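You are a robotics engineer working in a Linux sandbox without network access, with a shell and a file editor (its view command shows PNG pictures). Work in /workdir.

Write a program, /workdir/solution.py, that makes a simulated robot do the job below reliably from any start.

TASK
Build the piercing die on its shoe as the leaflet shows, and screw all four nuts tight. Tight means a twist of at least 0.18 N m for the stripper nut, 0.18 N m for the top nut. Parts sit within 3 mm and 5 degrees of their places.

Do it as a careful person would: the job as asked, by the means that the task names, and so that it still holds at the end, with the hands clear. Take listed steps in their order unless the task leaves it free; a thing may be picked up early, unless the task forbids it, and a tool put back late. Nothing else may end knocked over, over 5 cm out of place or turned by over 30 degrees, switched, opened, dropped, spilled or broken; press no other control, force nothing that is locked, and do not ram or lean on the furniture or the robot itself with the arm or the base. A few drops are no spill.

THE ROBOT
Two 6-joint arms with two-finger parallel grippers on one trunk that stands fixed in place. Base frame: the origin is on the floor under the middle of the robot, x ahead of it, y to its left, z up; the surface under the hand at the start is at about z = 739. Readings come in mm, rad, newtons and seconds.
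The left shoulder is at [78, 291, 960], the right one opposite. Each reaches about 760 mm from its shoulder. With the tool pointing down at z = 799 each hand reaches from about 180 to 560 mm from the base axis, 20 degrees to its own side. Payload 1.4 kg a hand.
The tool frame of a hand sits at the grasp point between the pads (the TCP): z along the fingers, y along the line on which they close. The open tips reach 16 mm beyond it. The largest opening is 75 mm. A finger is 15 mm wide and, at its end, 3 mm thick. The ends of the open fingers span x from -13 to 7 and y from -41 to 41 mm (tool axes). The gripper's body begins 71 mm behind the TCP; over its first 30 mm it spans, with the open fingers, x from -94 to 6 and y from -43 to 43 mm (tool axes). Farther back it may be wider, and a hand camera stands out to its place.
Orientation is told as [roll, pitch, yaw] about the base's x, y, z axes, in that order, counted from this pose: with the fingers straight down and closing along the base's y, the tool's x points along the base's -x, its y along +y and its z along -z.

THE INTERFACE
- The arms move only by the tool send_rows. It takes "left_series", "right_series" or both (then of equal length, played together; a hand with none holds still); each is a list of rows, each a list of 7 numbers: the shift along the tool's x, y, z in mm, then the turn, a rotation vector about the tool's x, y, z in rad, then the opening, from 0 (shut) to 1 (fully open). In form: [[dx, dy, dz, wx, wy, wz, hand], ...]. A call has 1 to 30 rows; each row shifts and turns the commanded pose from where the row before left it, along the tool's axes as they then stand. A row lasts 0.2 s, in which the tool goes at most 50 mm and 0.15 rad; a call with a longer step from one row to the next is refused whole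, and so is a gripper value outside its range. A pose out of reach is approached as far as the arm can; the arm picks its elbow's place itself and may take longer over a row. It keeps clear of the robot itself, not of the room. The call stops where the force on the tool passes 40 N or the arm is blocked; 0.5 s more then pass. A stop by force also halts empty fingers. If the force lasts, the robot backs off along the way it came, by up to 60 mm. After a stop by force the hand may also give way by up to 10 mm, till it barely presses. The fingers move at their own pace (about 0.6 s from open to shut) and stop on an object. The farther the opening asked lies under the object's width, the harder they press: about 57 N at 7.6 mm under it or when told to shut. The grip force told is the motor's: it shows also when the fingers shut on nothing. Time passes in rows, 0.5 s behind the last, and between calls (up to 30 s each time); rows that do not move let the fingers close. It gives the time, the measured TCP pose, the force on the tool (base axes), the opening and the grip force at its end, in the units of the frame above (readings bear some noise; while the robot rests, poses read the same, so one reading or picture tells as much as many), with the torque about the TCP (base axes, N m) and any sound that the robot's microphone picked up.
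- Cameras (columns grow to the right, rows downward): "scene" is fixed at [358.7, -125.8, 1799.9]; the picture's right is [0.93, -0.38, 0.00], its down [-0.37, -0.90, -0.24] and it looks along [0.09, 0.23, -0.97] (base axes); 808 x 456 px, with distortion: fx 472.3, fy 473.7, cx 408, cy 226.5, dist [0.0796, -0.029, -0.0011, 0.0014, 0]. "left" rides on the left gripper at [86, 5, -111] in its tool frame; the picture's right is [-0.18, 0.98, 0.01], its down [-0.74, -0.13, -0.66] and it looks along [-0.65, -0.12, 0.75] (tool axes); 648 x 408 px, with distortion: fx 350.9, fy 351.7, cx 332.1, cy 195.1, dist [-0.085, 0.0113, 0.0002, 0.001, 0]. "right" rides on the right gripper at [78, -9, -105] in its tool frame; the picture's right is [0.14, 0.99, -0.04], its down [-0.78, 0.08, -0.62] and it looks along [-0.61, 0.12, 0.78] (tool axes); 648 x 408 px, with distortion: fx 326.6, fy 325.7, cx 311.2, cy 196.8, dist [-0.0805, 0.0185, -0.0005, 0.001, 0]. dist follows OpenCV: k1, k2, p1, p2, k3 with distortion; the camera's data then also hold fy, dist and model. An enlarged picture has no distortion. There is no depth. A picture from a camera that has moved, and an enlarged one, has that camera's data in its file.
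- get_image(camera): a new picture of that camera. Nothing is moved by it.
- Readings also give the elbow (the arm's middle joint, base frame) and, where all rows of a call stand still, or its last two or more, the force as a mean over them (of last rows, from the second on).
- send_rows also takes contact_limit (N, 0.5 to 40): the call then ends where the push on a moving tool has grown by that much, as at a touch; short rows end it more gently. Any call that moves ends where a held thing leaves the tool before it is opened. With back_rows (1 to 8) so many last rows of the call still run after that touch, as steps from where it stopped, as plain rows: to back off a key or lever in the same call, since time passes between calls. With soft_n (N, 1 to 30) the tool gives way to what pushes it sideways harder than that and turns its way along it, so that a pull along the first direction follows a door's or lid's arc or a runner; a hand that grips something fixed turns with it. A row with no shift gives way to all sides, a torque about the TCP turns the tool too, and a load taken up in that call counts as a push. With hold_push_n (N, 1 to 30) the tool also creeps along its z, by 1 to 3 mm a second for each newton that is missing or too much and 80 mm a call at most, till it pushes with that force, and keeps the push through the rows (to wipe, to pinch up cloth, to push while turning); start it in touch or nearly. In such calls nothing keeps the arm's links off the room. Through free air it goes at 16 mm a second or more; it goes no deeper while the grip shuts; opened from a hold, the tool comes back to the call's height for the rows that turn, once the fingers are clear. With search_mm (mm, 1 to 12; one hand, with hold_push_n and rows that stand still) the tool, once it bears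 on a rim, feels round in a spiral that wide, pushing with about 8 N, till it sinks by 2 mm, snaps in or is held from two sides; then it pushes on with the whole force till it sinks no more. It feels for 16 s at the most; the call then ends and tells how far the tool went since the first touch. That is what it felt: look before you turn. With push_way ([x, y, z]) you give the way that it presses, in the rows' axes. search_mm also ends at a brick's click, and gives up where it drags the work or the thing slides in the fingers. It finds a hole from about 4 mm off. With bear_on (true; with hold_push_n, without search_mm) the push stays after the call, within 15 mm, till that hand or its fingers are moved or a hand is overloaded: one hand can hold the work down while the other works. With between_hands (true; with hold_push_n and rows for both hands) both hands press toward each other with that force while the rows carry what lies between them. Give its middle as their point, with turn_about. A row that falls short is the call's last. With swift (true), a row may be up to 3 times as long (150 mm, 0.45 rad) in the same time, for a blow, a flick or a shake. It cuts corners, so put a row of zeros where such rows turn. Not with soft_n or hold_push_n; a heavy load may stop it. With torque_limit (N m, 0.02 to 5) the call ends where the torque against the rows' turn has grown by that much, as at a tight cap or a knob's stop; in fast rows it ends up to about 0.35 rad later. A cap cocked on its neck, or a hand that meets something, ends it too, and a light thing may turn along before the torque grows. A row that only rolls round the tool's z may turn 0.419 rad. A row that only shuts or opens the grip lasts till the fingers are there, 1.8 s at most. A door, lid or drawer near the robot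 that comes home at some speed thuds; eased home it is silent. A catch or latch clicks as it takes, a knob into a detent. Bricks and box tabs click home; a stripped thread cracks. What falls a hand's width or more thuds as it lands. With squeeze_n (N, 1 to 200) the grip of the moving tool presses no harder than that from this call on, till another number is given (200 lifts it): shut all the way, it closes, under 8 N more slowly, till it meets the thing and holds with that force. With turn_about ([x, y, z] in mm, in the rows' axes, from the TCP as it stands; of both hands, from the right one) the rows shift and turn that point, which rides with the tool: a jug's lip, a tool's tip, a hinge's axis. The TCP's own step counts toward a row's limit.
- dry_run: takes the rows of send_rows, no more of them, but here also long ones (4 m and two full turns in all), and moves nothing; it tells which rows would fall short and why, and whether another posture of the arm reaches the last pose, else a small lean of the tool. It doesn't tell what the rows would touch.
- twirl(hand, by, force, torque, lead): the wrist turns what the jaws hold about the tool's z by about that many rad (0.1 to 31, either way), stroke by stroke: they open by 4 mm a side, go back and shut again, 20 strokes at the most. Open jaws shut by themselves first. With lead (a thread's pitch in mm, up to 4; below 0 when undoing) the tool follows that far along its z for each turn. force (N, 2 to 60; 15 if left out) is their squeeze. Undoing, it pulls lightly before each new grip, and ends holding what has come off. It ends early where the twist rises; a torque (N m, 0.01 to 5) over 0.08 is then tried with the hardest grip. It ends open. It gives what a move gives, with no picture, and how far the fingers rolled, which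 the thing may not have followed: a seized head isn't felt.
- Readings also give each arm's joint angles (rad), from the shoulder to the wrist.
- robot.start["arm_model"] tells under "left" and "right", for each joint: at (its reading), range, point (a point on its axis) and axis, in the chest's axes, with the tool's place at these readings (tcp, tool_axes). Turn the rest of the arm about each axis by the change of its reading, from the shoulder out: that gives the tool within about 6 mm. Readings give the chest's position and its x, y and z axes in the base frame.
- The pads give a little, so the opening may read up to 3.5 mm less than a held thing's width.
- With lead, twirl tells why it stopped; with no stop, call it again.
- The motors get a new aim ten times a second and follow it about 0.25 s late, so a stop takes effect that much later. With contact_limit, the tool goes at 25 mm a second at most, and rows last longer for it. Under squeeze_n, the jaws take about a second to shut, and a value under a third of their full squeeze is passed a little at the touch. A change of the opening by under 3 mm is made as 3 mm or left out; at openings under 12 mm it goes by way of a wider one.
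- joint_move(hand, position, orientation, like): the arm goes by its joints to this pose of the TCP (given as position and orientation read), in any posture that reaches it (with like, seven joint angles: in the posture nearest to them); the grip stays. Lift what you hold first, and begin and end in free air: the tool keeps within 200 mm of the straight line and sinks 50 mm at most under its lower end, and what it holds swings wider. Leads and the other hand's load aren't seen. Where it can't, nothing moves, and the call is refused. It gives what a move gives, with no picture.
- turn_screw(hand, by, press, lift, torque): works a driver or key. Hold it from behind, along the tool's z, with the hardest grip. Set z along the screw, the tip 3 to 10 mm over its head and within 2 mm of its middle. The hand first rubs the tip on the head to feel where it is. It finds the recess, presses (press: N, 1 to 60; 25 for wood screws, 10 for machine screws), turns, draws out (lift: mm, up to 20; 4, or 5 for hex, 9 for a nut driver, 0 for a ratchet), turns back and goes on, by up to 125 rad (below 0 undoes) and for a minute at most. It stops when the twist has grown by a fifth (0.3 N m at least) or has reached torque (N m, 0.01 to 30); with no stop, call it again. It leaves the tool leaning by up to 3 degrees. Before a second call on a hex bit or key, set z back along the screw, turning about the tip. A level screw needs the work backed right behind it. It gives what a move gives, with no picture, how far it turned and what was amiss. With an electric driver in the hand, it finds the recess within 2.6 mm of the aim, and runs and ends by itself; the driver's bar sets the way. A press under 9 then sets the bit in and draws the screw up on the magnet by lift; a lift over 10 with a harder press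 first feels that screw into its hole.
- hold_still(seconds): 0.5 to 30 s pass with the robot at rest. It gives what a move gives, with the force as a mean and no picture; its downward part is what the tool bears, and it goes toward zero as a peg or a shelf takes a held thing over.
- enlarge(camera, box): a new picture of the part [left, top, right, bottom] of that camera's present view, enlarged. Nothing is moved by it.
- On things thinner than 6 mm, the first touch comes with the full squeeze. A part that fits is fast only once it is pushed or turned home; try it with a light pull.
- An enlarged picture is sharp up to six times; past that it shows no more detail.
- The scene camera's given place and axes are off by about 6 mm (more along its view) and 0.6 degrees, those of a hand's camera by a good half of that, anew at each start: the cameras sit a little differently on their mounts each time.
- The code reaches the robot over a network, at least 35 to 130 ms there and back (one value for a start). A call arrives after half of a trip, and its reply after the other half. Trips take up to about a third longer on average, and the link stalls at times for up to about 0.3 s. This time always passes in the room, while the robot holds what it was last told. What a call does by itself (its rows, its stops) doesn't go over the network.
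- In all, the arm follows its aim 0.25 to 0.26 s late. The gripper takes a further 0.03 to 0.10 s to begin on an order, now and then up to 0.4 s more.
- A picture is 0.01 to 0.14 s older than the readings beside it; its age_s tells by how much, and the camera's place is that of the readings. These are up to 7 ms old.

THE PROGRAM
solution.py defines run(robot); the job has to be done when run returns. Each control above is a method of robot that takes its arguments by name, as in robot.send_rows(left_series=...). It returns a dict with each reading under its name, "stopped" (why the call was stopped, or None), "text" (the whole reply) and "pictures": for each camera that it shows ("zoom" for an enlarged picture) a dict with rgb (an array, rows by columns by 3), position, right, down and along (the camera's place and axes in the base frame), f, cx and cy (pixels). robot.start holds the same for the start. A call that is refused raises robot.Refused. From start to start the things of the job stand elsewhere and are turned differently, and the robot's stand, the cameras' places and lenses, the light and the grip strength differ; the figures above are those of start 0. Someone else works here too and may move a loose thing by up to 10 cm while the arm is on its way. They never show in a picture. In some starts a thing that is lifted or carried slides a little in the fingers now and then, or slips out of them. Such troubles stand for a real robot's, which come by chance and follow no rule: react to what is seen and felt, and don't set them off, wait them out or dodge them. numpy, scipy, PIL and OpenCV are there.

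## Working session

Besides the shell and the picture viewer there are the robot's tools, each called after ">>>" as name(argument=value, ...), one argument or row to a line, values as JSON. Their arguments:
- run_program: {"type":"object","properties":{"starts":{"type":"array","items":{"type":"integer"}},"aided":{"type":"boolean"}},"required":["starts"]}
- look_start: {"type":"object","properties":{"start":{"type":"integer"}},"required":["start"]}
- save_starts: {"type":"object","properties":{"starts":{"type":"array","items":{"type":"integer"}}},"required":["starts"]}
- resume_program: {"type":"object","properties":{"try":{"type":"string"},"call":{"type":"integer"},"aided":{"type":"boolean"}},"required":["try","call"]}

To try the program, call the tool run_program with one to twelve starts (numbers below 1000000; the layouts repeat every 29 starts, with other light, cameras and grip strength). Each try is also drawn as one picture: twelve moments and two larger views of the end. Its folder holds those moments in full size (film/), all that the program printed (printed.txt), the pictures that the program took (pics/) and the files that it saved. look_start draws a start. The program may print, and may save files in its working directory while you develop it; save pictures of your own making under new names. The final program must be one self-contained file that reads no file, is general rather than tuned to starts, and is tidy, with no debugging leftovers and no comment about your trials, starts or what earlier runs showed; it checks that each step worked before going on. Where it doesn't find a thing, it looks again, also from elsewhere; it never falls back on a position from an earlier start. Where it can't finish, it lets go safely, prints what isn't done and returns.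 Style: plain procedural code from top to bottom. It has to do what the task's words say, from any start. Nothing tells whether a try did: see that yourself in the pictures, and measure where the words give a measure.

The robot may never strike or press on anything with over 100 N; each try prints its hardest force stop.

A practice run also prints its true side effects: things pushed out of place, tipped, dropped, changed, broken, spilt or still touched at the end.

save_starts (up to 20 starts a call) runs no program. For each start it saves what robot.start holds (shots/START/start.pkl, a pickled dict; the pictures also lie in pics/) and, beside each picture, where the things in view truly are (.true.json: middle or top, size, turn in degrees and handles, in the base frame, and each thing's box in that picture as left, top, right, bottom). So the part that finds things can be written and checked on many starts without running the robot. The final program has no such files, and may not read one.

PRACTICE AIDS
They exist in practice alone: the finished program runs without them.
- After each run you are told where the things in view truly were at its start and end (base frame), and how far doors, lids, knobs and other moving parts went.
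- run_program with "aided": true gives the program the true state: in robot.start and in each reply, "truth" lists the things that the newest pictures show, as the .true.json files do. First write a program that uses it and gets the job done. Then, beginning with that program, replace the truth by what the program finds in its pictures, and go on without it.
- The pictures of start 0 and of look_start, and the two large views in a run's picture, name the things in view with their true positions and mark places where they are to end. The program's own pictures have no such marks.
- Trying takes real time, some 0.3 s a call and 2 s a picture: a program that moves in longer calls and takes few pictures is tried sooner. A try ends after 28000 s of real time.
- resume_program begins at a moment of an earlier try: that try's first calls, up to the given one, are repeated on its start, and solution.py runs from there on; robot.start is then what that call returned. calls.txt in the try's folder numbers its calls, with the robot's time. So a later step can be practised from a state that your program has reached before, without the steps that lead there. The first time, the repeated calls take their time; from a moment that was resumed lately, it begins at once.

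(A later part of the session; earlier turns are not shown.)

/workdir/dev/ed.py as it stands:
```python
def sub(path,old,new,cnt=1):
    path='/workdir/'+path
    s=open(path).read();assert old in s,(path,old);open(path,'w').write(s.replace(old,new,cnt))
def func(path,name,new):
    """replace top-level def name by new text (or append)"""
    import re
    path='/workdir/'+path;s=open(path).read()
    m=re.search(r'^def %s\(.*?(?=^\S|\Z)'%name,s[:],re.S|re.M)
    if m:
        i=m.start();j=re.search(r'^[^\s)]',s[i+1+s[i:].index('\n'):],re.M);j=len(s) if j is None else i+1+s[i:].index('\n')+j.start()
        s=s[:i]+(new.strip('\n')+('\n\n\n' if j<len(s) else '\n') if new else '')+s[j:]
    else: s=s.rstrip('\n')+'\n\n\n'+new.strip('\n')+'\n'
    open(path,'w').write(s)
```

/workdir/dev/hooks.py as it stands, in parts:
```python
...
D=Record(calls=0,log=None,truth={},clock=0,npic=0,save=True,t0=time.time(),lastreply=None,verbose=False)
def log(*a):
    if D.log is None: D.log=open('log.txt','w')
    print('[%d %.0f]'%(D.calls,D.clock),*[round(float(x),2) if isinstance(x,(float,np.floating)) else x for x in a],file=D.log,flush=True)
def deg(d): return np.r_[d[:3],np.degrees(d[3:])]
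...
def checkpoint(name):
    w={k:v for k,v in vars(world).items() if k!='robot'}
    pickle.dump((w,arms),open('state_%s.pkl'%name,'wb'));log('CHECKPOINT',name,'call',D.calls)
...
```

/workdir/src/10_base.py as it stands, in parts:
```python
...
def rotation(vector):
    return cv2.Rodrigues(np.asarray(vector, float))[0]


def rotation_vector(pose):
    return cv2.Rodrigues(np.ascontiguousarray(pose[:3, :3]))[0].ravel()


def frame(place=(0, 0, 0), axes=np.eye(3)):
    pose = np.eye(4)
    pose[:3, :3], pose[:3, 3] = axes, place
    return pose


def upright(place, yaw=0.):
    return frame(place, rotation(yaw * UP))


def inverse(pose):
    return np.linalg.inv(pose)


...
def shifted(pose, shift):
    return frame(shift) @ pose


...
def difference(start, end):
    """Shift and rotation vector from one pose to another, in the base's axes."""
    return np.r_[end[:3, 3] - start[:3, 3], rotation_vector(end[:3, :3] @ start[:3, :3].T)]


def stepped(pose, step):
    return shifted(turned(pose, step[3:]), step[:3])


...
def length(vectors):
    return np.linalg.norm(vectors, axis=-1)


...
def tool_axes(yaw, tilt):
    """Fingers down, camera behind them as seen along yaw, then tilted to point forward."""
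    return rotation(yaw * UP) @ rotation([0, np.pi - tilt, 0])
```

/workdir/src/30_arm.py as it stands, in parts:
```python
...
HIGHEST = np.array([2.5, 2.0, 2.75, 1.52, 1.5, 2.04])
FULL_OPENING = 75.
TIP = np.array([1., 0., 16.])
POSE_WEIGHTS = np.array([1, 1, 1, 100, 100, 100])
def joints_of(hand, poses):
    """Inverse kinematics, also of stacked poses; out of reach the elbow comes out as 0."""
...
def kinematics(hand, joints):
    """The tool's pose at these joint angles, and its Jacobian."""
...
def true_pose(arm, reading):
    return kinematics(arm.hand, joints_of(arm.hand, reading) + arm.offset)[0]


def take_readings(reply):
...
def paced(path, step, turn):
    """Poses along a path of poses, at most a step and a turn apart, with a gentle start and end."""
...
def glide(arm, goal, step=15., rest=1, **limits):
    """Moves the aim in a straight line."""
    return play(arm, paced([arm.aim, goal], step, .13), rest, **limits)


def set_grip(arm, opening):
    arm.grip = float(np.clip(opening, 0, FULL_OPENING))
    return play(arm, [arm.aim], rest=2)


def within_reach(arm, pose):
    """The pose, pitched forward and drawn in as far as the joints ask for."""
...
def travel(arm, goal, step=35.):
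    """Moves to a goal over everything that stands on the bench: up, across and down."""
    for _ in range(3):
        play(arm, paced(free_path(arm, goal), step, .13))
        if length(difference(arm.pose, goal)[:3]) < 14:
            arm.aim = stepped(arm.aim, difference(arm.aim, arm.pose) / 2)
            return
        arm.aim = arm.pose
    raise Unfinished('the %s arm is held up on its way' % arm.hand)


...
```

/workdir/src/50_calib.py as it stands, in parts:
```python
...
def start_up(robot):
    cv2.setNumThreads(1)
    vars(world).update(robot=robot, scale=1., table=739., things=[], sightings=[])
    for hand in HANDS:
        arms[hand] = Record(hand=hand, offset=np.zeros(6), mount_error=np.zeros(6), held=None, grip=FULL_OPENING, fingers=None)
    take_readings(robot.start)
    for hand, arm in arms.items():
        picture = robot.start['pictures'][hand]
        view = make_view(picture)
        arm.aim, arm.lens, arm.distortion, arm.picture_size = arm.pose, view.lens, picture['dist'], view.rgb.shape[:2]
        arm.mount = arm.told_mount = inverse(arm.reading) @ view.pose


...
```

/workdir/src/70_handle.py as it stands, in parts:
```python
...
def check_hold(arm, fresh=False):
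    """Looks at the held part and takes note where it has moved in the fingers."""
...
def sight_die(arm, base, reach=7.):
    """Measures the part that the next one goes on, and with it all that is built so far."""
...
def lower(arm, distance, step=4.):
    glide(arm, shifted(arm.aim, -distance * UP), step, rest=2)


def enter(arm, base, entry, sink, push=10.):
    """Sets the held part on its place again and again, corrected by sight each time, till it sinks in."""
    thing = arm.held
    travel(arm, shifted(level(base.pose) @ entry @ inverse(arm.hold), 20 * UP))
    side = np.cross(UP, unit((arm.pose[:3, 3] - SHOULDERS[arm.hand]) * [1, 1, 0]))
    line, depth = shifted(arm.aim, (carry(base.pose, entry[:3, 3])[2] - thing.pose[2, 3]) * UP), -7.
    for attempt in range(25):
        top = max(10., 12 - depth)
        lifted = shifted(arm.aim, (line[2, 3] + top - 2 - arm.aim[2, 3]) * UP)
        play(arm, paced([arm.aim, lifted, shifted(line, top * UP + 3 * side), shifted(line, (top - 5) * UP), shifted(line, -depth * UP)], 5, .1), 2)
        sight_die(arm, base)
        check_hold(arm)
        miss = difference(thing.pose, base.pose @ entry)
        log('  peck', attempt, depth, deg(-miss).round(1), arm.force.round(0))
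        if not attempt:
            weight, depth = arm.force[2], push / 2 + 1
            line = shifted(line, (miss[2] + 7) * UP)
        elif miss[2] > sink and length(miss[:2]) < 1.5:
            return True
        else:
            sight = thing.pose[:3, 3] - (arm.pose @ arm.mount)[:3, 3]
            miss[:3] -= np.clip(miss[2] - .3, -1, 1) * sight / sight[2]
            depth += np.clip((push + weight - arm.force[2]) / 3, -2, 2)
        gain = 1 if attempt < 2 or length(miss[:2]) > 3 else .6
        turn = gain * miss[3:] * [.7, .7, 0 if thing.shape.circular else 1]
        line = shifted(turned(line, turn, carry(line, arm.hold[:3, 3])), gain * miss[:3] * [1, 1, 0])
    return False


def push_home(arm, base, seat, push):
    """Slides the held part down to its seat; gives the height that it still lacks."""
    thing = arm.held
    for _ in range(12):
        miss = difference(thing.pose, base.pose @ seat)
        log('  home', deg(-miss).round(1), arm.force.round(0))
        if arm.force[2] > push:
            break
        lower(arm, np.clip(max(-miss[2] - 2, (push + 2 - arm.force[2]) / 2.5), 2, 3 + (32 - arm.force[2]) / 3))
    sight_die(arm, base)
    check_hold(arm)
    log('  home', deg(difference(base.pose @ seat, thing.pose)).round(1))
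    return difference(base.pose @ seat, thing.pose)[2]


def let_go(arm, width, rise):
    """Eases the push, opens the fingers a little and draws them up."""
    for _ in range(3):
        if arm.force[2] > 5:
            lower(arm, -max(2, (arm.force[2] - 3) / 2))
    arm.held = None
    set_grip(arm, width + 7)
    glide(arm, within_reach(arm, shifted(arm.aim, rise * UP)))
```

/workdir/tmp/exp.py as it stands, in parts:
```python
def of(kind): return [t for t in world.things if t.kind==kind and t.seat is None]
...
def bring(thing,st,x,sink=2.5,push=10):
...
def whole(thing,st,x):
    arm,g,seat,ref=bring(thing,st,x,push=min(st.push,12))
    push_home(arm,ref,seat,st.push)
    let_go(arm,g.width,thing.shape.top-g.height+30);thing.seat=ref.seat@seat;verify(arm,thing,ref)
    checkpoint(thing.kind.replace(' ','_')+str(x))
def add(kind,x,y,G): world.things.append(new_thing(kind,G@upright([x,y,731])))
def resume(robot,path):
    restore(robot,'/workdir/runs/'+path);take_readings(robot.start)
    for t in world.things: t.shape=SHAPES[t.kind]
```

View /workdir/tmp/a.png

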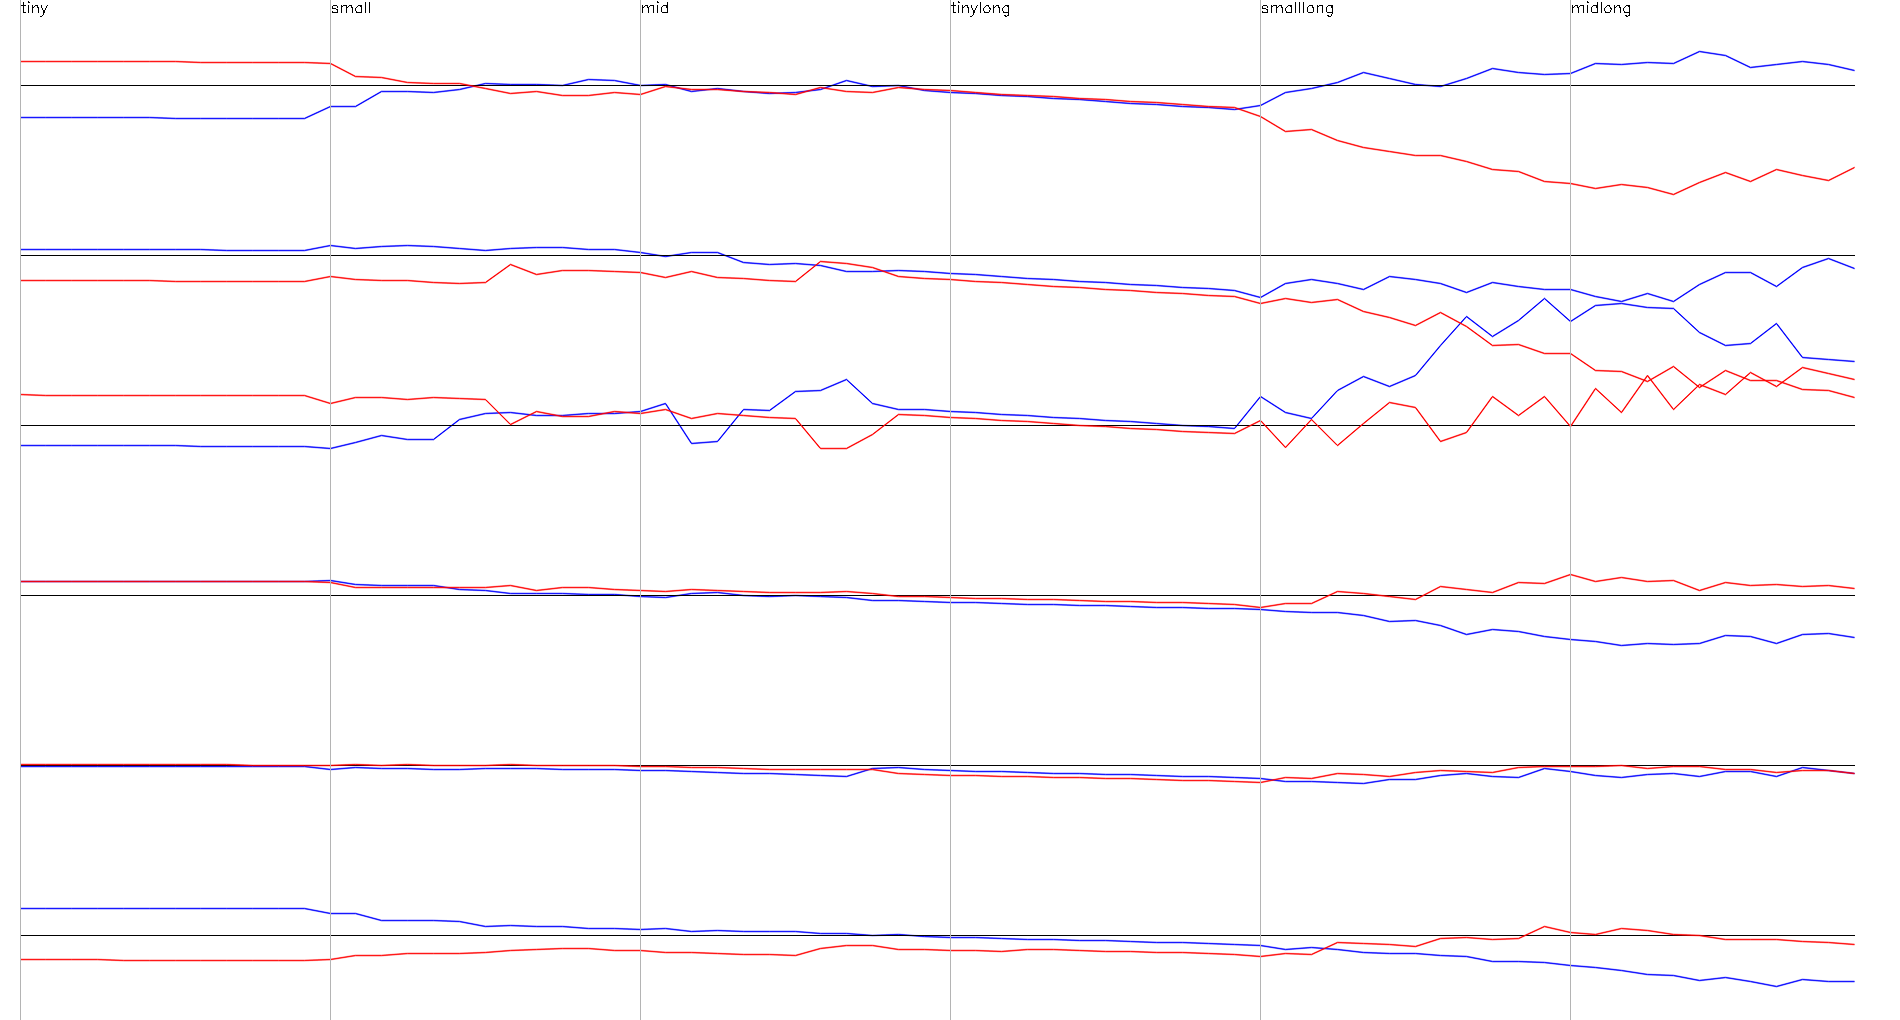

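```bash
cd /workdir && sed -n '3p;16p;28p;52p' runs/021_start4/calls.txt | cut -c1-400; cat > tmp/j2.py <<'E'
SRC='/workdir/src'
exec(open('/workdir/dev/hooks.py').read())
data=pickle.load(open('/workdir/runs/021_start4/data.pkl','rb'))
for hi,(h,s) in enumerate((('left',1),('right',-1))):
    P0=frame([420,170*s,900],tool_axes(-.3*s,.15));q0=joints_of(h,P0)
    c=np.zeros(6);k=0
    for tag,size,rows in(('tiny',.02,1),('small',.1,1),('mid',.4,1),('tinylong',.02,20),('smalllong',.1,10),('midlong',.4,5)):
        a=kinematics(h,q0+c)[0];st=inverse(a)@kinematics(h,q0+c+size*1e-3)[0]
        c=c+size*1e-3*rows*12
        m=inverse(kinematics(h,q0+data[max(k-1,0)][3][hi])[0])@kinematics(h,q0+data[k+11][3][hi])[0];k+=12
        print(h,tag,'row',np.r_[st[:3,3],1000*rotation_vector(st)].round(3).tolist(),'moved/row',(np.r_[m[:3,3],1000*rotation_vector(m)]/rows/12).round(3).tolist())
E
python3 tmp/j2.py
```

```text
3 4.8 s send_rows
16 14.9 s send_rows
28 24.3 s send_rows
52 92.5 s send_rows
left tiny row [0.013, 0.011, 0.01, -0.026, 0.059, -0.039] moved/row [0.0, 0.0, -0.0, 0.0, 0.0, 0.0]
left small row [0.065, 0.053, 0.05, -0.128, 0.295, -0.197] moved/row [0.113, 0.385, 0.218, -0.071, 0.334, 0.082]
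left mid row [0.261, 0.212, 0.201, -0.512, 1.181, -0.786] moved/row [0.15, 0.141, 0.071, -0.44, 0.417, -0.165]
left tinylong row [0.013, 0.011, 0.01, -0.026, 0.059, -0.039] moved/row [-0.0, -0.0, 0.0, 0.0, 0.0, 0.0]
left smalllong row [0.064, 0.053, 0.051, -0.128, 0.295, -0.194] moved/row [0.123, 0.093, 0.107, -0.186, 0.427, -0.168]
left midlong row [0.251, 0.208, 0.202, -0.512, 1.18, -0.763] moved/row [0.184, 0.204, 0.171, -0.433, 1.004, -0.564]
right tiny row [0.014, 0.01, 0.01, -0.02, 0.061, -0.04] moved/row [-0.0, -0.0, 0.0, 0.0, 0.0, 0.0]
right small row [0.07, 0.048, 0.049, -0.102, 0.304, -0.201] moved/row [-0.134, -0.217, 0.077, -0.012, -0.25, -0.083]
right mid row [0.281, 0.191, 0.198, -0.407, 1.216, -0.802] moved/row [0.145, 0.141, 0.148, 0.039, 0.584, -0.907]
right tinylong row [0.014, 0.01, 0.01, -0.02, 0.061, -0.04] moved/row [0.0, -0.0, 0.0, -0.001, 0.0, -0.008]
right smalllong row [0.069, 0.047, 0.05, -0.102, 0.304, -0.198] moved/row [0.107, -0.007, 0.015, -0.163, 0.377, -0.187]
right midlong row [0.271, 0.187, 0.199, -0.407, 1.215, -0.779] moved/row [0.266, 0.199, 0.143, -0.34, 1.05, -0.638]
```

```bash
cd /workdir && cat > tmp/j2.py <<'E'
SRC='/workdir/src'
exec(open('/workdir/dev/hooks.py').read())
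for r in('020_start4','020_start7'):
  data=pickle.load(open('/workdir/runs/%s/data.pkl'%r,'rb'))
  for hi,(h,s) in enumerate((('left',1),('right',-1))):
    P0=frame([420,170*s,900],tool_axes(-.3*s,.15));q0=joints_of(h,P0);J=kinematics(h,q0)[1]
    for tag in ('stair','oneside','dither','jump'):
        e=np.array([J@(x[3][hi]-x[2]) for x in data if x[0]==tag]);e[:,3:]*=1000
        print(r,h,tag,'mean',e.mean(0).round(1),'sd',e.std(0).round(1),'dsd',np.diff(e,axis=0).std(0).round(1))
E
python3 tmp/j2.py
```

```text
020_start4 left stair mean [-0.8  0.1 -0.5  1.7  4.8  1.5] sd [1.3 2.  1.5 8.4 7.8 8.8] dsd [0.8 0.6 0.7 2.7 3.8 3.4]
020_start4 left oneside mean [  1.1  -1.5   1.3 -11.   -4.6  10.4] sd [0.5 0.5 0.5 1.2 1.5 2.1] dsd [0.6 0.8 0.7 1.6 1.5 3.2]
020_start4 left dither mean [-0.2 -0.1  0.1  0.1  3.4  0.1] sd [0.7 0.7 0.4 1.3 1.2 1.4] dsd [0.7 1.1 0.7 1.9 1.5 1.7]
020_start4 left jump mean [  0.8  -2.6   0.5 -16.5  -6.6  12.7] sd [0.8 0.5 0.6 2.  1.3 3.3] dsd [1.3 0.5 0.9 3.  2.1 4.8]
020_start4 right stair mean [-0.8  0.  -0.9 -1.9  2.8 -1.3] sd [ 2.   0.8  1.4  2.2 10.7 10.2] dsd [1.  0.6 0.6 1.9 3.8 2.8]
020_start4 right oneside mean [  1.9  -0.8   1.   -7.7 -13.3   8.8] sd [0.7 0.3 0.5 1.7 1.2 1.8] dsd [1.  0.5 0.6 2.5 1.6 1.9]
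020_start4 right dither mean [-0.5 -0.  -0.1 -1.7  0.6 -0.1] sd [0.8 0.2 0.6 1.1 2.4 1.1] dsd [1.2 0.2 0.8 1.9 4.1 1.8]
020_start4 right jump mean [  2.   -0.7   1.3  -9.9 -18.4  12.4] sd [0.9 0.6 0.6 2.1 1.6 1.5] dsd [0.8 0.9 0.9 3.2 2.7 1.4]
020_start7 left stair mean [-0.2  0.  -0.1  0.6  2.1  1.9] sd [ 1.3  1.5  1.1  7.6  7.7 10.7] dsd [0.9 0.7 0.7 2.9 3.9 3.2]
020_start7 left oneside mean [  1.2  -2.1   1.3 -11.5  -4.3  10.6] sd [0.3 0.3 0.2 1.5 1.5 1.7] dsd [0.5 0.5 0.4 2.2 1.9 2.4]
020_start7 left dither mean [ 0.2 -0.3  0.5 -0.7  1.1 -1.2] sd [0.5 0.4 0.4 1.5 2.4 1.7] dsd [0.8 0.6 0.8 2.4 4.1 1.8]
020_start7 left jump mean [  1.4  -3.    1.7 -18.5  -7.4  13.7] sd [0.6 0.2 0.3 1.5 1.4 1.6] dsd [0.9 0.2 0.4 2.1 1.9 2.7]
020_start7 right stair mean [-0.7 -0.5 -0.3 -0.5  3.2 -0.6] sd [ 2.   0.8  1.1  4.  11.3  9.8] dsd [0.8 0.5 0.5 1.5 3.8 2.6]
020_start7 right oneside mean [  1.9  -0.7   0.5  -5.5 -12.4  10.8] sd [0.5 0.2 0.2 1.8 1.8 0.9] dsd [0.7 0.4 0.3 3.  3.  1.4]
020_start7 right dither mean [-0.9  0.1 -0.6 -1.4  2.4 -0.6] sd [0.5 0.3 0.4 1.  2.2 0.8] dsd [0.9 0.5 0.6 1.8 3.7 0.9]
020_start7 right jump mean [  2.1  -0.8   1.5  -8.3 -19.9  11.6] sd [0.6 0.3 0.5 0.8 1.8 2. ] dsd [0.7 0.5 0.7 1.4 2.3 3.3]
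```

```bash
cd /workdir
python3 - <<'E'
import sys;sys.path.insert(0,'dev')
from ed import *
func('src/30_arm.py','play','''
def row_to(arm, command):
    """The row that takes the robot's commanded pose to this one, in the tenths of a mm that it counts in."""
    step = inverse(arm.command) @ command
    row = np.r_[step[:3, 3].round(1), rotation_vector(step).round(5), arm.grip / FULL_OPENING]
    arm.command = arm.command @ frame(row[:3], rotation(row[3:6]))
    return row.tolist()


def play(arm, poses, rest=1, **limits):
    """Sends a row for each of these true poses, leading each joint by its friction, and then rows of rest."""
    joints = joints_of(arm.hand, arm.reading)
    rows, commands = [], [arm.command]
    for pose in poses:
        wanted = joints_of(arm.hand, pose) - arm.offset
        wanted += JOINT_LAG * np.clip((wanted - joints) / .001, -1, 1)
        joints = np.clip(joints, wanted - JOINT_LAG, wanted + JOINT_LAG)
        rows.append(row_to(arm, kinematics(arm.hand, wanted)[0]))
        commands.append(arm.command)
        arm.aim = pose
    rows += [row_to(arm, arm.command)] * rest
    for first in range(0, len(rows), 30):
        reply = world.robot.send_rows(**{arm.hand + '_series': rows[first:first + 30]}, **limits)
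        take_readings(reply)
        if reply['stopped'] or any('out of reach' in key for key in reply):
            way = [stepped(a, difference(a, b) * part) for a, b in zip(commands, commands[1:]) for part in np.arange(0, 1, .1)]
            arm.command = min(way + commands[-1:], key=lambda command: length(difference(command, arm.reading) * POSE_WEIGHTS))
            arm.aim = true_pose(arm, arm.command)
            break
    return reply
''')
sub('src/30_arm.py','FULL_OPENING = 75.','JOINT_LAG = np.array([.0012, .0035, .001, .007, .008, .0095])\nFULL_OPENING = 75.')
sub('src/30_arm.py','return play(arm, [arm.aim], rest=2)','return play(arm, [], rest=3)')
sub('src/30_arm.py','''            arm.aim = stepped(arm.aim, difference(arm.aim, arm.pose) / 2)
''','''            arm.command = stepped(arm.command, difference(arm.aim, arm.pose) * .3)
''')
sub('src/50_calib.py',"        arm.aim, arm.lens,","        arm.command = arm.reading\n        arm.aim, arm.lens,")
sub('src/70_handle.py','[.7, .7, 0 if','[.5, .5, 0 if')
func('src/70_handle.py','push_home','''
def push_home(arm, base, seat, push):
    """Slides the held part down to its seat; gives the height that it still lacks."""
    thing = arm.held
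    for force in sorted({min(push, limit) for limit in (8, 16, 24, 31)}):
        for _ in range(12):
            if arm.force[2] > force:
                break
            lack = difference(base.pose @ seat, thing.pose)[2]
            lower(arm, np.clip(max(lack + 2, (force + 2 - arm.force[2]) / 1.8), 2, 3 + (32 - arm.force[2]) / 3))
        if force > 20:
            ease(arm, 15)
        sight_die(arm, base)
        check_hold(arm)
        lack = difference(base.pose @ seat, thing.pose)[2]
        log('  home', force, deg(difference(base.pose @ seat, thing.pose)).round(1), arm.force.round(0))
        if lack < 1:
            break
    return lack


def ease(arm, force):
    """Takes back the push on the work till it is at most that."""
    for _ in range(4):
        if arm.force[2] > force:
            lower(arm, -max(2, (arm.force[2] - force + 2) / 1.5))
''')
func('src/70_handle.py','let_go','''
def let_go(arm, width, rise):
    """Eases the push, opens the fingers a little and draws them up."""
    ease(arm, 5)
    arm.held = None
    set_grip(arm, width + 7)
    glide(arm, within_reach(arm, shifted(arm.aim, rise * UP)))
''')
s=open('dev/hooks.py').read()
s+='''
_travel=travel
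def travel(arm,goal,*a,**k):
    _travel(arm,goal,*a,**k);log('   travel miss',deg(difference(goal,arm.pose)).round(1))
_steer=steer
def steer(arm,goal,*a,**k):
    n=D.calls;_steer(arm,goal,*a,**k);log('   steer',D.calls-n,deg(difference(goal,arm.pose)).round(1))
'''
open('dev/hooks.py','w').write(s)
E
cat > solution.py <<'E'
SRC='/workdir/src'
exec(open('/workdir/dev/hooks.py').read());exec(open('/workdir/tmp/exp.py').read())
@guarded
def run(robot):
    resume(robot,'011_start4/state_cal.pkl');D.calls=68
    for a in arms.values(): a.command=a.reading
    for t in world.things: t.seat=None
    G=world.shoe.pose@inverse(upright([427,42,731],np.radians(96)));world.shoe.seat=frame()
    for t in world.things[1:]: t.pose=G@t.pose
    add('stripper nut',384,174,G);add('top nut',312,-30,G)
    for st in STEPS[:3]:
        for x in st.places: whole(of(st.kind)[0],st,x)
    arm,g,seat,ref=bring(of('stripper nut')[1],STEPS[3],36,sink=.7,push=6)
    checkpoint('nuton')
E
```

```text
(no output)
```

>>> resume_program(
  try="011_start4",
  call=68,
  aided=true,
)

```text
start 4: the program ran to its end; ended at 414 s after 296 calls; force stops 0; side effects: ds low nut is still touched; picture: runs/022_start4/film.png
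truly, at the start (base frame, mm): die shoe middle [427.0, 42.0, 755.0], turned 96.0 degrees; stripper plate middle [328.0, -196.0, 750.0], turned 60.0 degrees; punch plate middle [523.0, 45.0, 748.0], turned 94.0 degrees; backing plate middle [384.0, 267.0, 741.0], turned -107.0 degrees; die button middle [444.0, -175.0, 739.0], turned 21.0 degrees; strip guide middle [314.0, 115.0, 737.0], turned 12.0 degrees; guide pillar middle [586.0, 318.0, 784.0], turned 145.0 degrees; die spring middle [526.0, 491.0, 756.0], turned 158.0 degrees; headed punch middle [545.0, -127.0, 768.0], turned -109.0 degrees; die button middle [406.0, -117.0, 739.0], turned -174.0 degrees; strip guide middle [484.0, 347.0, 737.0], turned -67.0 degrees; guide pillar middle [585.0, 265.0, 784.0], turned 51.0 degrees; die spring middle [634.0, 78.0, 756.0], turned 178.0 degrees; headed punch middle [544.0, -176.0, 768.0], turned -78.0 degrees; stripper nut middle [517.0, 193.0, 738.0], turned 101.0 degrees; top nut middle [262.0, 275.0, 738.0], turned -151.0 degrees
truly, at the end (base frame, mm): die shoe middle [427.0, 43.0, 755.0], turned 96.0 degrees; stripper plate middle [427.0, 43.0, 767.0], turned 96.0 degrees; punch plate middle [523.0, 45.0, 748.0], turned 94.0 degrees; backing plate middle [384.0, 267.0, 741.0], turned -107.0 degrees; strip guide middle [423.0, 78.0, 758.0], turned -84.0 degrees; guide pillar middle [586.0, 318.0, 784.0], turned 145.0 degrees; die spring middle [526.0, 491.0, 756.0], turned 158.0 degrees; headed punch middle [545.0, -127.0, 768.0], turned -109.0 degrees; strip guide middle [431.0, 7.0, 758.0], turned -84.0 degrees; guide pillar middle [585.0, 265.0, 784.0], turned 51.0 degrees; die spring middle [634.0, 78.0, 756.0], turned 178.0 degrees; headed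 punch middle [544.0, -176.0, 768.0], turned -78.0 degrees; stripper nut middle [517.0, 193.0, 738.0], turned 101.0 degrees; top nut middle [262.0, 275.0, 738.0], turned -151.0 degrees; stripper nut middle [423.0, 78.0, 784.0], turned 140.0 degrees; top nut middle [312.0, -30.0, 738.0], turned 10.0 degrees
```

```bash
cd /workdir && R=$(ls -d runs/* | tail -1); echo $R; grep -v ' fit ' $R/log.txt | cut -c1-150
```

```text
runs/022_start4
[68 0] GRASP die button right 5.53 0.0 19.49
[69 93]    travel miss [ 0.5 -0.4 -0.   0.2  0.5 -0.8]
[71 95]    steer 1 [-0.3 -0.5  1.7 -0.   0.2  0.2]
[73 96]    steer 1 [-0.4  1.2 -0.7  0.   0.   0.3]
[74 96]    steer 0 [-0.   0.9 -0.6  0.   0.   0.3]
[77 99] opening 18.3 force [-0.2 -0.6 -1.6] hold err [ 0.55  0.11 -0.55 -0.29 -0.51  0.  ]
[78 106]    travel miss [ 4.  -1.3  1.3 -0.2  0.5  0.3]
[81 108]   peck 0 -7.0 [ 4.   0.2  7.6  0.3 -0.  -0.5] [-1. -1.  1.]
[84 110]   peck 1 7.0 [-3.2 -3.3  0.4 -0.2  0.9 -0.8] [-0. -1. 10.]
[87 114]   peck 2 7.98 [ 2.1  0.3 -0.1  0.2 -0.3 -0.8] [-2. -3.  9.]
[90 117]   peck 3 9.21 [-1.2  2.2 -0.1  0.6  0.6 -0.8] [-0. -2. 14.]
[93 120]   peck 4 8.89 [ 0.3  2.  -0.   0.4 -0.1 -0.7] [-2. -3. 10.]
[96 123]   peck 5 9.81 [ 0.   0.3 -3.4  0.2 -0.1 -0.6] [ 1. -0.  9.]
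[98 123]   home 8 [ 0.   0.3  4.6  0.2 -0.  -0.6] [ 1. -0.  9.]
[102 127]   home 16 [-0.2  0.7  1.4  0.5  0.2 -0.7] [-1. -3. 17.]
[107 132]   home 24 [-0.4  0.6  1.3  0.5  0.3 -0.7] [-3. -4. 12.]
[117 145]   home 30 [ 0.1  0.2  1.6  1.   0.5 -0.6] [ 2. -1. 14.]
[123 151] RESULT die button [11.65 -0.26 15.07] 0.24 [([426.0, 54.0, 754.0], [746.0, 762.0], 1, -144.0), ([406.0, -117.0, 739.0], [731.0, 747.0], 0, -
[123 151] CHECKPOINT die_button12 call 123
[123 151] GRASP die button right 5.35 0.0 19.49
[124 154]    travel miss [ 0.   0.2  1.2  0.1  0.1 -0.9]
[126 156]    steer 1 [-0.2 -0.2  1.  -0.1  0.2  0.7]
[128 157]    steer 1 [ 0.5 -1.6 -0.1  0.1 -0.2  0.2]
[129 157]    steer 0 [-0.4 -0.7 -0.2  0.1 -0.2  0.2]
[132 160] opening 18.3 force [ 2.7 -0.4 -1.6] hold err [-0.13  0.15 -0.8   0.06 -0.39  0.  ]
[133 162]    travel miss [ 0.4 -0.9 -0.9 -0.1  0.3  0.4]
[136 165]   peck 0 -7.0 [-1.   2.   9.3  0.2 -0.2  0.1] [-2. -1.  0.]
[139 167]   peck 1 7.0 [-1.8 -0.6 -0.8  0.3  0.3 -0.1] [-4. -3.  9.]
[142 170]   peck 2 8.11 [ 1.6  4.3  0.8  0.8  0.3 -0.2] [ 1.  1. 14.]
[145 174]   peck 3 7.61 [ 0.1 -3.9 -0.7 -0.   0.1 -0.3] [-0. -2. 10.]
[148 177]   peck 4 8.38 [-0.7  3.5 -0.8  0.4  0.   0.2] [-0. -1. 10.]
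[151 180]   peck 5 9.03 [ 1.1 -2.5  4.3  0.5  0.2 -0.1] [ 1. -0. 18.]
[154 183]   peck 6 7.08 [-0.6 -3.1 -0.7 -0.9 -0.  -0.1] [-1. -2.  8.]
[157 186]   peck 7 8.46 [-0.6  3.2 -0.8  0.2 -0.2  0. ] [-2. -2.  8.]
[160 190]   peck 8 10.0 [-0.7  3.7 -0.9  0.6  0.2  0.1] [-1.  0. 10.]
[163 193]   peck 9 10.72 [ 0.5 -5.  -0.7 -0.3  0.1  0.1] [-4. -3. 11.]
[166 196]   peck 10 11.2 [-1.6 -1.1 -0.7 -0.3  0.7 -0.1] [-3. -4. 14.]
[169 200]   peck 11 10.66 [ 1.1 -2.1  4.5 -0.2  0.1 -0.1] [ 0. -1. 19.]
[172 203]   peck 12 8.66 [-0.6  3.2 -0.9 -0.1  0.1  0. ] [-2. -2. 11.]
[175 206]   peck 13 9.29 [-1.  -2.1 -0.8 -0.2  0.2  0. ] [ 1. -0. 13.]
[178 210]   peck 14 9.17 [-0.5  3.8 -0.9  0.4 -0.3  0.4] [-3. -3.  9.]
[181 213]   peck 15 10.32 [ 0.8 -3.1  4.2  0.2  0.2 -0.2] [-1. -2. 18.]
[184 216]   peck 16 8.35 [ 1.1 -2.1  4.4 -0.4 -0.3 -0.2] [ 1. -1. 17.]
[187 219]   peck 17 6.86 [-0.5  3.3 -0.6  0.  -0.2  0.1] [-0. -0.  7.]
[190 222]   peck 18 8.53 [-1.4 -1.3 -0.9  0.   0.3 -0.4] [-0. -1. 10.]
[193 226]   peck 19 9.28 [ 0.9 -3.2  4.4 -0.3 -0.1 -0.2] [ 1. -1. 19.]
[196 229]   peck 20 7.28 [-0.5  3.7 -1.   0.3 -0.  -0. ] [-4. -3.  8.]
[199 232]   peck 21 8.63 [-0.8  3.8 -0.5  0.9 -0.1  0. ] [-4. -1.  8.]
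[202 235]   peck 22 9.98 [ 0.6 -5.3 -0.2 -0.9  0.5 -0.1] [-1. -1. 13.]
[205 239]   peck 23 9.82 [ 1.7 -2.   5.1 -0.3 -0.3 -0.2] [-1. -2. 20.]
[208 242]   peck 24 7.82 [-0.1  3.6 -0.   0.2 -0.6 -0.1] [-1. -1.  8.]
[211 244]   home 8 [ 0.1  3.7  7.7  0.5 -0.4 -0.2] [-2. -4. 22.]
[213 244]   home 16 [-0.   3.7  7.8  0.5 -0.3 -0.2] [-2. -4. 22.]
[217 248]   home 24 [ 0.1  3.9  7.9  0.5 -0.1 -0.6] [ 2.  0. 14.]
[224 257]   home 30 [-0.3  3.8  7.6  0.5  0.3 -0.6] [-4. -2. 12.]
[231 264] RESULT die button [-19.86  -3.64   9.75] 4.92 [([426.0, 54.0, 754.0], [746.0, 762.0], 1, -144.0), ([429.0, 29.0, 759.0], [748.0, 771.0], 19,
[231 264] CHECKPOINT die_button-12 call 231
[231 264] GRASP strip guide left 2.4 0.0 43.32
[232 268]    travel miss [-0.  -0.4  1.  -0.2 -0.3 -0.5]
[233 272]    travel miss [-4.3 -4.7  2.1 -0.4 -0.2 -0.7]
[236 274]    steer 2 [ 1.3  0.1 -0.2  0.4 -0.3  0.2]
[238 276]    steer 1 [-0.4 -0.2 -0.5 -0.4  0.3 -0.2]
[239 276]    steer 0 [-0.3 -0.5 -0.9 -0.4  0.3 -0.3]
[242 279] opening 42.6 force [ 1.2  0.2 -1.9] hold err [-1.32  0.02 -0.28  0.1   0.55 -0.29]
[243 283]    travel miss [-2.6 -3.2  4.  -0.2 -0.1 -0.3]
[246 285]   peck 0 -7.0 [-1.  -3.1  4.7 -0.1 -0.2 -0. ] [-0.  0.  1.]
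[249 288]   peck 1 6.0 [ 0.3 -0.9 -7.5 -0.4  0.   0.2] [-1.  0.  1.]
[254 293]   home 8 [ 0.3 -1.  -0.8 -0.2  0.1 -0. ] [-0. -0.  8.]
[259 298] RESULT strip guide [36.42  0.02 22.06] 2.26 [([423.0, 77.0, 758.0], [753.0, 764.0], 0, -84.0), ([484.0, 347.0, 737.0], [731.0, 742.0], 0, -6
[259 298] CHECKPOINT strip_guide36 call 259
[259 298] GRASP strip guide left 2.46 0.0 43.32
[260 301]    travel miss [ 0.2  0.5 -1.7 -0.  -0.2 -0.3]
[264 304]    steer 3 [ 3.4 -0.7 -1.1  0.1 -0.5 -0.2]
[266 306]    steer 1 [-0.  -0.8  1.6 -0.2 -0.1  0.2]
[268 307]    steer 1 [-1.1  0.1 -0.5  0.1  0.2 -0.3]
[271 310] opening 42.6 force [-0.6 -0.2 -1.9] hold err [-1.16 -0.05 -0.05 -0.02 -0.63  0.14]
[272 313]    travel miss [-3.3 -1.8  1.4 -0.5  0.  -0.2]
[275 316]   peck 0 -7.0 [-2.2 -0.8  8.6  0.2  0.1 -0.3] [-4.  3. -0.]
[278 318]   peck 1 6.0 [ 1.3  1.9 -1.2  0.  -0.3 -0.3] [ 3. -2. 10.]
[281 321]   peck 2 5.79 [ 0.4 -1.5 -4.4 -0.1 -0.3  0.2] [-0.  0.  1.]
[284 324]   peck 3 7.79 [ 0.1 -1.6 -9.5 -0.  -0.2  0.1] [-1.  0.  0.]
[287 327]   peck 4 9.79 [ 0.5 -1.6 -9.3 -0.1 -0.1 -0. ] [-0.  1.  0.]
[290 331]   peck 5 11.79 [-3.6  1.4 -1.4  0.9  0.3 -0.1] [-3.  1. 13.]
[293 334]   peck 6 10.69 [ 2.9 -1.2 -1.8  0.1 -0.3 -0. ] [ 1. -2. 14.]
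[296 337]   peck 7 9.39 [ 0.6 -1.5 -9.9 -0.1  0.4  0.1] [-3.  3.  0.]
[299 341]   peck 8 11.39 [  0.5  -1.8 -12.5  -0.5   0.1   0.1] [-0.  0.  1.]
[302 344]   peck 9 13.39 [  0.7  -1.2 -13.   -0.4   0.3   0.1] [-0.  1.  1.]
[306 348]   home 8 [ 0.3 -1.3 -1.5 -0.3  0.2  0.1] [ 0. -1.  9.]
[311 353] RESULT strip guide [-36.14  -0.05  22.  ] 0.13 [([423.0, 78.0, 758.0], [753.0, 764.0], 0, -84.0), ([431.0, 7.0, 758.0], [753.0, 764.0], 0, -
[311 353] CHECKPOINT strip_guide-36 call 311
[311 353] GRASP stripper plate right 0.75 15.0 43.32
[312 357]    travel miss [ 1.  -0.5  2.9  0.  -0.2 -0.2]
[313 361]    travel miss [-0.8  2.6 -1.2  0.1  0.7 -0.4]
[316 364]    steer 2 [-0.1  0.2  0.1 -0.2 -0.1 -0.1]
[318 365]    steer 1 [ 0.6 -0.4  0.6 -0.1  0.2 -0.1]
[319 365]    steer 0 [ 0.2  1.   0.3 -0.1  0.2  0.1]
[322 368] opening 42.9 force [ 0.3 -0.5 -4.7] hold err [ 1.08 -0.12 -0.27 -0.22  0.24  0.22]
[323 371]    travel miss [-1.7 -0.1  1.2  0.2  0.4 -0.1]
[326 373]   peck 0 -7.0 [-0.5  0.9 10.4  0.2  0.1 -0.1] [-1. -1. -1.]
[329 376]   peck 1 6.0 [-3.2 -1.3  0.6 -0.   0.3 -0. ] [-0.  0. 12.]
[332 379]   peck 2 4.9 [ 0.5  0.1 -6.6  0.  -0.1 -0.1] [-3. -2. -1.]
[335 381]   home 8 [-0.2  0.6  5.8 -0.   0.1  0. ] [-2. -1.  9.]
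[338 383]   home 10 [ 0.4  0.4 -0.  -0.2  0.3  0. ] [-2. -1. 15.]
[343 388] RESULT stripper plate [ 0.23 -0.48 33.22] 0.09 [([427.0, 43.0, 767.0], [764.0, 771.0], 0, 96.0)] [([427.0, 42.0, 755.0], [731.0, 779.0], 0, 
[343 388] CHECKPOINT stripper_plate0 call 343
[343 388] GRASP stripper nut left 1.9 0.0 23.23
[344 393]    travel miss [-0.9  0.8 -0.5  0.3  0.1  0.1]
[345 397]    travel miss [-0.1  0.1  1.6 -0.2  0.  -0.1]
[348 400]    steer 2 [-1.3  0.1 -0.5  0.1  0.2 -0. ]
[350 401]    steer 1 [ 1.4 -0.5  1.1 -0.   0.   0.3]
[354 404]    steer 3 [ 0.1 -0.9  0.6  0.1 -0.1  0. ]
[357 407] opening 22.5 force [ 0.9 -0.9 -1.2] hold err [-1.04  0.06  0.94  0.08  0.61 -0.  ]
[358 410]    travel miss [-2.7 -1.7 -0.8 -0.1  0.4 -0.1]
[361 412]   peck 0 -7.0 [ 0.9 -1.8  6.9 -0.2  0.5  0.1] [-1.  1.  1.]
[364 414]   peck 1 4.0 [ 0.7  0.3 -0.8 -0.1  0.2  0.1] [ 2. -2.  8.]
[364 414] CHECKPOINT nuton call 364
[364 414] end cpu 6.87 wall 651.1
```

```bash
cd /workdir && cat > solution.py <<'E'
SRC='/workdir/src'
exec(open('/workdir/dev/hooks.py').read());exec(open('/workdir/tmp/exp.py').read())
@guarded
def run(robot):
    start_up(robot);arm=arms['right'];rng=np.random.default_rng(0);data=[]
    P=frame([420,30,860],tool_axes(-.5,0))
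    def note(tag,show=False):
        e=deg(difference(arm.aim,arm.pose));q=joints_of('right',arm.reading)
        data.append((tag,arm.aim,arm.command,arm.reading))
        if show: log(tag,e.round(1),(1000*(q-joints_of('right',arm.command))).round(1))
    for i in range(4):
        G=P if i%2 else frame([380,-200,880],tool_axes(0,0.1))
        glide(arm,G,35);note('long',1)
        for j in range(4):
            play(arm,[shifted(arm.aim,.15*UP),arm.aim],0);note('  wake',1)
    for i in range(24):
        glide(arm,shifted(P,rng.normal(size=3)*3));note('step')
    for i in range(16):
        L=shifted(P,rng.normal(size=3)*[2,2,0])
        play(arm,paced([arm.aim,shifted(arm.aim,15*UP),shifted(L,[2,-2,17]),shifted(L,12*UP),L],5,.1),2);note('peck',1)
    pickle.dump(data,open('data.pkl','wb'))
    for tag in('step','peck'):
        I=[i for i,d in enumerate(data) if d[0]==tag]
        S=np.array([difference(data[i-1][1],data[i][1])[:3] for i in I]);E=np.array([difference(data[i][1],data[i][3])[:3] for i in I])
        A=np.c_[S,np.ones(len(S))];C=np.linalg.lstsq(A,E,rcond=None)[0];log(tag,E.std(0),(E-A@C).std(0),'\n',C)
E
```

```text
(no output)
```

>>> run_program(
  starts=[4],
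  aided=true,
)

```text
start 4: the program ran to its end; ended at 98 s after 60 calls; force stops 0; side effects: none; picture: runs/023_start4/film.png
truly, at the start (base frame, mm): die shoe middle [427.0, 42.0, 755.0], turned 96.0 degrees; stripper plate middle [328.0, -196.0, 750.0], turned 60.0 degrees; punch plate middle [523.0, 45.0, 748.0], turned 94.0 degrees; backing plate middle [384.0, 267.0, 741.0], turned -107.0 degrees; die button middle [444.0, -175.0, 739.0], turned 21.0 degrees; strip guide middle [314.0, 115.0, 737.0], turned 12.0 degrees; guide pillar middle [586.0, 318.0, 784.0], turned 145.0 degrees; die spring middle [526.0, 491.0, 756.0], turned 158.0 degrees; headed punch middle [545.0, -127.0, 768.0], turned -109.0 degrees; die button middle [406.0, -117.0, 739.0], turned -174.0 degrees; strip guide middle [484.0, 347.0, 737.0], turned -67.0 degrees; guide pillar middle [585.0, 265.0, 784.0], turned 51.0 degrees; die spring middle [634.0, 78.0, 756.0], turned 178.0 degrees; headed punch middle [544.0, -176.0, 768.0], turned -78.0 degrees; stripper nut middle [517.0, 193.0, 738.0], turned 101.0 degrees; top nut middle [262.0, 275.0, 738.0], turned -151.0 degrees
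truly, at the end (base frame, mm): die shoe middle [427.0, 42.0, 755.0], turned 96.0 degrees; stripper plate middle [328.0, -196.0, 750.0], turned 60.0 degrees; punch plate middle [523.0, 45.0, 748.0], turned 94.0 degrees; backing plate middle [384.0, 267.0, 741.0], turned -107.0 degrees; die button middle [444.0, -175.0, 739.0], turned 21.0 degrees; strip guide middle [314.0, 115.0, 737.0], turned 12.0 degrees; guide pillar middle [586.0, 318.0, 784.0], turned 145.0 degrees; die spring middle [526.0, 491.0, 756.0], turned 158.0 degrees; headed punch middle [545.0, -127.0, 768.0], turned -109.0 degrees; die button middle [406.0, -117.0, 739.0], turned -174.0 degrees; strip guide middle [484.0, 347.0, 737.0], turned -67.0 degrees; guide pillar middle [585.0, 265.0, 784.0], turned 51.0 degrees; die spring middle [634.0, 78.0, 756.0], turned 178.0 degrees; headed punch middle [544.0, -176.0, 768.0], turned -78.0 degrees; stripper nut middle [517.0, 193.0, 738.0], turned 101.0 degrees; top nut middle [262.0, 275.0, 738.0], turned -151.0 degrees
```

```bash
cd /workdir && R=$(ls -d runs/* | tail -1); echo $R; grep -v ' fit ' $R/log.txt | cut -c1-150
```

```text
runs/023_start4
[1 2] long [-0.5 -4.1  0.4 -0.1  0.  -0.1] [-8.7 -9.2  5.5  6.6  6.8 -1.6]
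[2 3]   wake [-1.3 -0.6 -0.1 -0.  -0.   0.2] [-0.4 -5.4  6.7 -4.4  0.3  3.4]
[3 4]   wake [-0.1 -0.7  0.1  0.  -0.1  0.1] [-1.8 -2.8  2.   2.6  2.7  3.4]
[4 5]   wake [ 1.  -1.1 -0.3  0.   0.   0. ] [-3.8  2.1 -2.9  3.6  0.9  3.8]
[5 6]   wake [-0.6 -0.8 -0.3 -0.   0.1  0.1] [-1.8 -1.4  2.1 -1.8  3.7  3.7]
[6 8] long [-0.2  0.1 -1.   0.1  0.1  0.6] [-1.   0.  -1.6 -7.2 -6.2 19.3]
[7 10]   wake [ 1.3 -0.8  0.5 -0.2 -0.1  0.3] [ -1.2  11.  -24.1  15.1  -4.    7.4]
[8 10]   wake [-1.4 -2.1 -2.2 -0.3  0.3  0.3] [-1.1 -4.4 17.4 -1.5 -1.   7.1]
[9 12]   wake [ 1.3 -0.1  0.8  0.1 -0.4  0.2] [-0.6 -1.2 -1.7  1.5 -3.   4.7]
[10 13]   wake [ 1.4 -0.5  1.  -0.3 -0.   0.3] [ -1.3  18.1 -39.9  29.2  -4.8   6.7]
[11 15] long [ 0.7 -1.4 -0.2  0.   0.1 -0.4] [ -3.9   6.2  -3.6   8.9  -7.6 -11.4]
[12 16]   wake [-0.1 -1.7 -0.8 -0.1  0.1 -0.2] [-4.2  0.2  1.8  3.3  1.6  0.1]
[13 17]   wake [-0.2 -1.1 -1.  -0.1  0.1 -0.1] [-2.2  1.1  1.5  2.8 -1.3  0.6]
[14 18]   wake [-0.6 -1.1 -0.9 -0.1  0.1 -0.1] [-2.  -0.7  3.6  2.5 -1.4  2. ]
[15 19]   wake [-0.7 -1.1 -1.3 -0.1  0.2 -0.1] [-2.2  2.3  2.8  3.2 -0.8 -0.6]
[16 22] long [ 0.  -0.6 -1.3  0.   0.   0.2] [ -2.1  -6.3  11.3 -14.6  -8.   13.4]
[17 23]   wake [ 1.7  0.2 -0.2  0.  -0.2 -0.1] [ -1.3   6.3 -12.    6.9  -2.    0.1]
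[18 24]   wake [-0.3 -1.6 -2.6 -0.4  0.2  0. ] [-1.2  1.8  6.8  2.1 -2.8  2.6]
[19 25]   wake [ 2.4 -0.9  0.9 -0.1 -0.3  0.2] [ -2.7  10.5 -25.   16.7  -4.6   5.7]
[20 26]   wake [ 0.1 -2.8 -3.2 -0.5  0.4  0.1] [-3.6  8.6 -3.5 10.  -2.6  5.6]
[45 55] peck [ 0.9 -2.2 -0.8 -0.3 -0.3  0.3] [-1.8 -0.3  8.1  1.5 -7.6  7.8]
[46 58] peck [ 0.7 -1.9 -3.5 -0.6 -0.1  0.2] [ -0.4   8.7  -0.6   5.7 -10.    3.3]
[47 61] peck [-1.  -2.4 -0.9 -0.7  0.5  0.6] [ -0.9  17.4 -24.   29.7  -3.8  10.9]
[48 64] peck [ 0.3 -1.6 -2.  -0.4 -0.2  0.3] [ 0.1  1.5  8.4  0.8 -8.4  5.9]
[49 66] peck [ 1.2 -2.3 -1.4 -0.4  0.   0.2] [ -3.   10.9 -10.8  14.2  -5.6   6.9]
[50 69] peck [ 1.4 -1.5 -0.2 -0.5 -0.2  0.3] [ -0.7  16.4 -26.1  22.7  -9.3   6.7]
[51 72] peck [-1.3 -1.8  0.3 -0.6  0.1  0.5] [ 1.6  3.1 -1.9 15.8 -7.7  6.4]
[52 75] peck [ 1.2 -1.3  0.7 -0.3 -0.3  0.2] [ -0.7   5.9 -10.4  13.6  -7.6   3.7]
[53 78] peck [ 1.7 -1.4 -1.9 -0.3  0.   0.3] [ -2.9  16.3 -18.7  15.6  -3.9   7.9]
[54 81] peck [ 0.7 -1.3 -1.2 -0.4 -0.1  0.2] [-0.7  7.  -4.7  9.2 -6.6  3.6]
[55 84] peck [ 0.5 -1.6 -1.9 -0.5 -0.3  0.5] [  0.7   2.6   5.6   1.7 -10.3   7.3]
[56 87] peck [ 1.8 -1.8 -2.2 -0.2 -0.2  0.2] [-3.1  4.7  2.2  1.1 -5.4  6.1]
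[57 90] peck [ 1.  -2.3 -1.8 -0.3 -0.3  0.2] [-2.1 -2.  12.8 -2.7 -7.6  6.1]
[58 92] peck [ 1.2 -1.5  0.5 -0.4 -0.4  0.3] [-0.5  4.  -5.3  9.9 -9.4  6.5]
[59 96] peck [ 1.7 -0.7 -1.  -0.3 -0.3  0.3] [ -0.4  14.  -18.7  14.   -7.6   6.4]
[60 98] peck [ 0.  -1.7 -0.4 -0.2 -0.1  0.2] [-1.4 -1.4  9.3  3.1 -3.9  5.3]
[60 98] step [1.24 1.05 1.16] [1.21 0.95 1.07] 
 [[-0.05 -0.08  0.07]
 [ 0.   -0.06  0.01]
 [ 0.02 -0.07 -0.05]
 [-0.23 -0.52 -0.86]]
[60 98] peck [0.87 0.43 1.09] [0.71 0.34 0.94] 
 [[ 0.    0.    0.2 ]
 [-0.18 -0.08  0.11]
 [ 0.06  0.32  0.6 ]
 [ 0.77 -1.66 -1.14]]
[60 98] end cpu 0.28 wall 60.99
```

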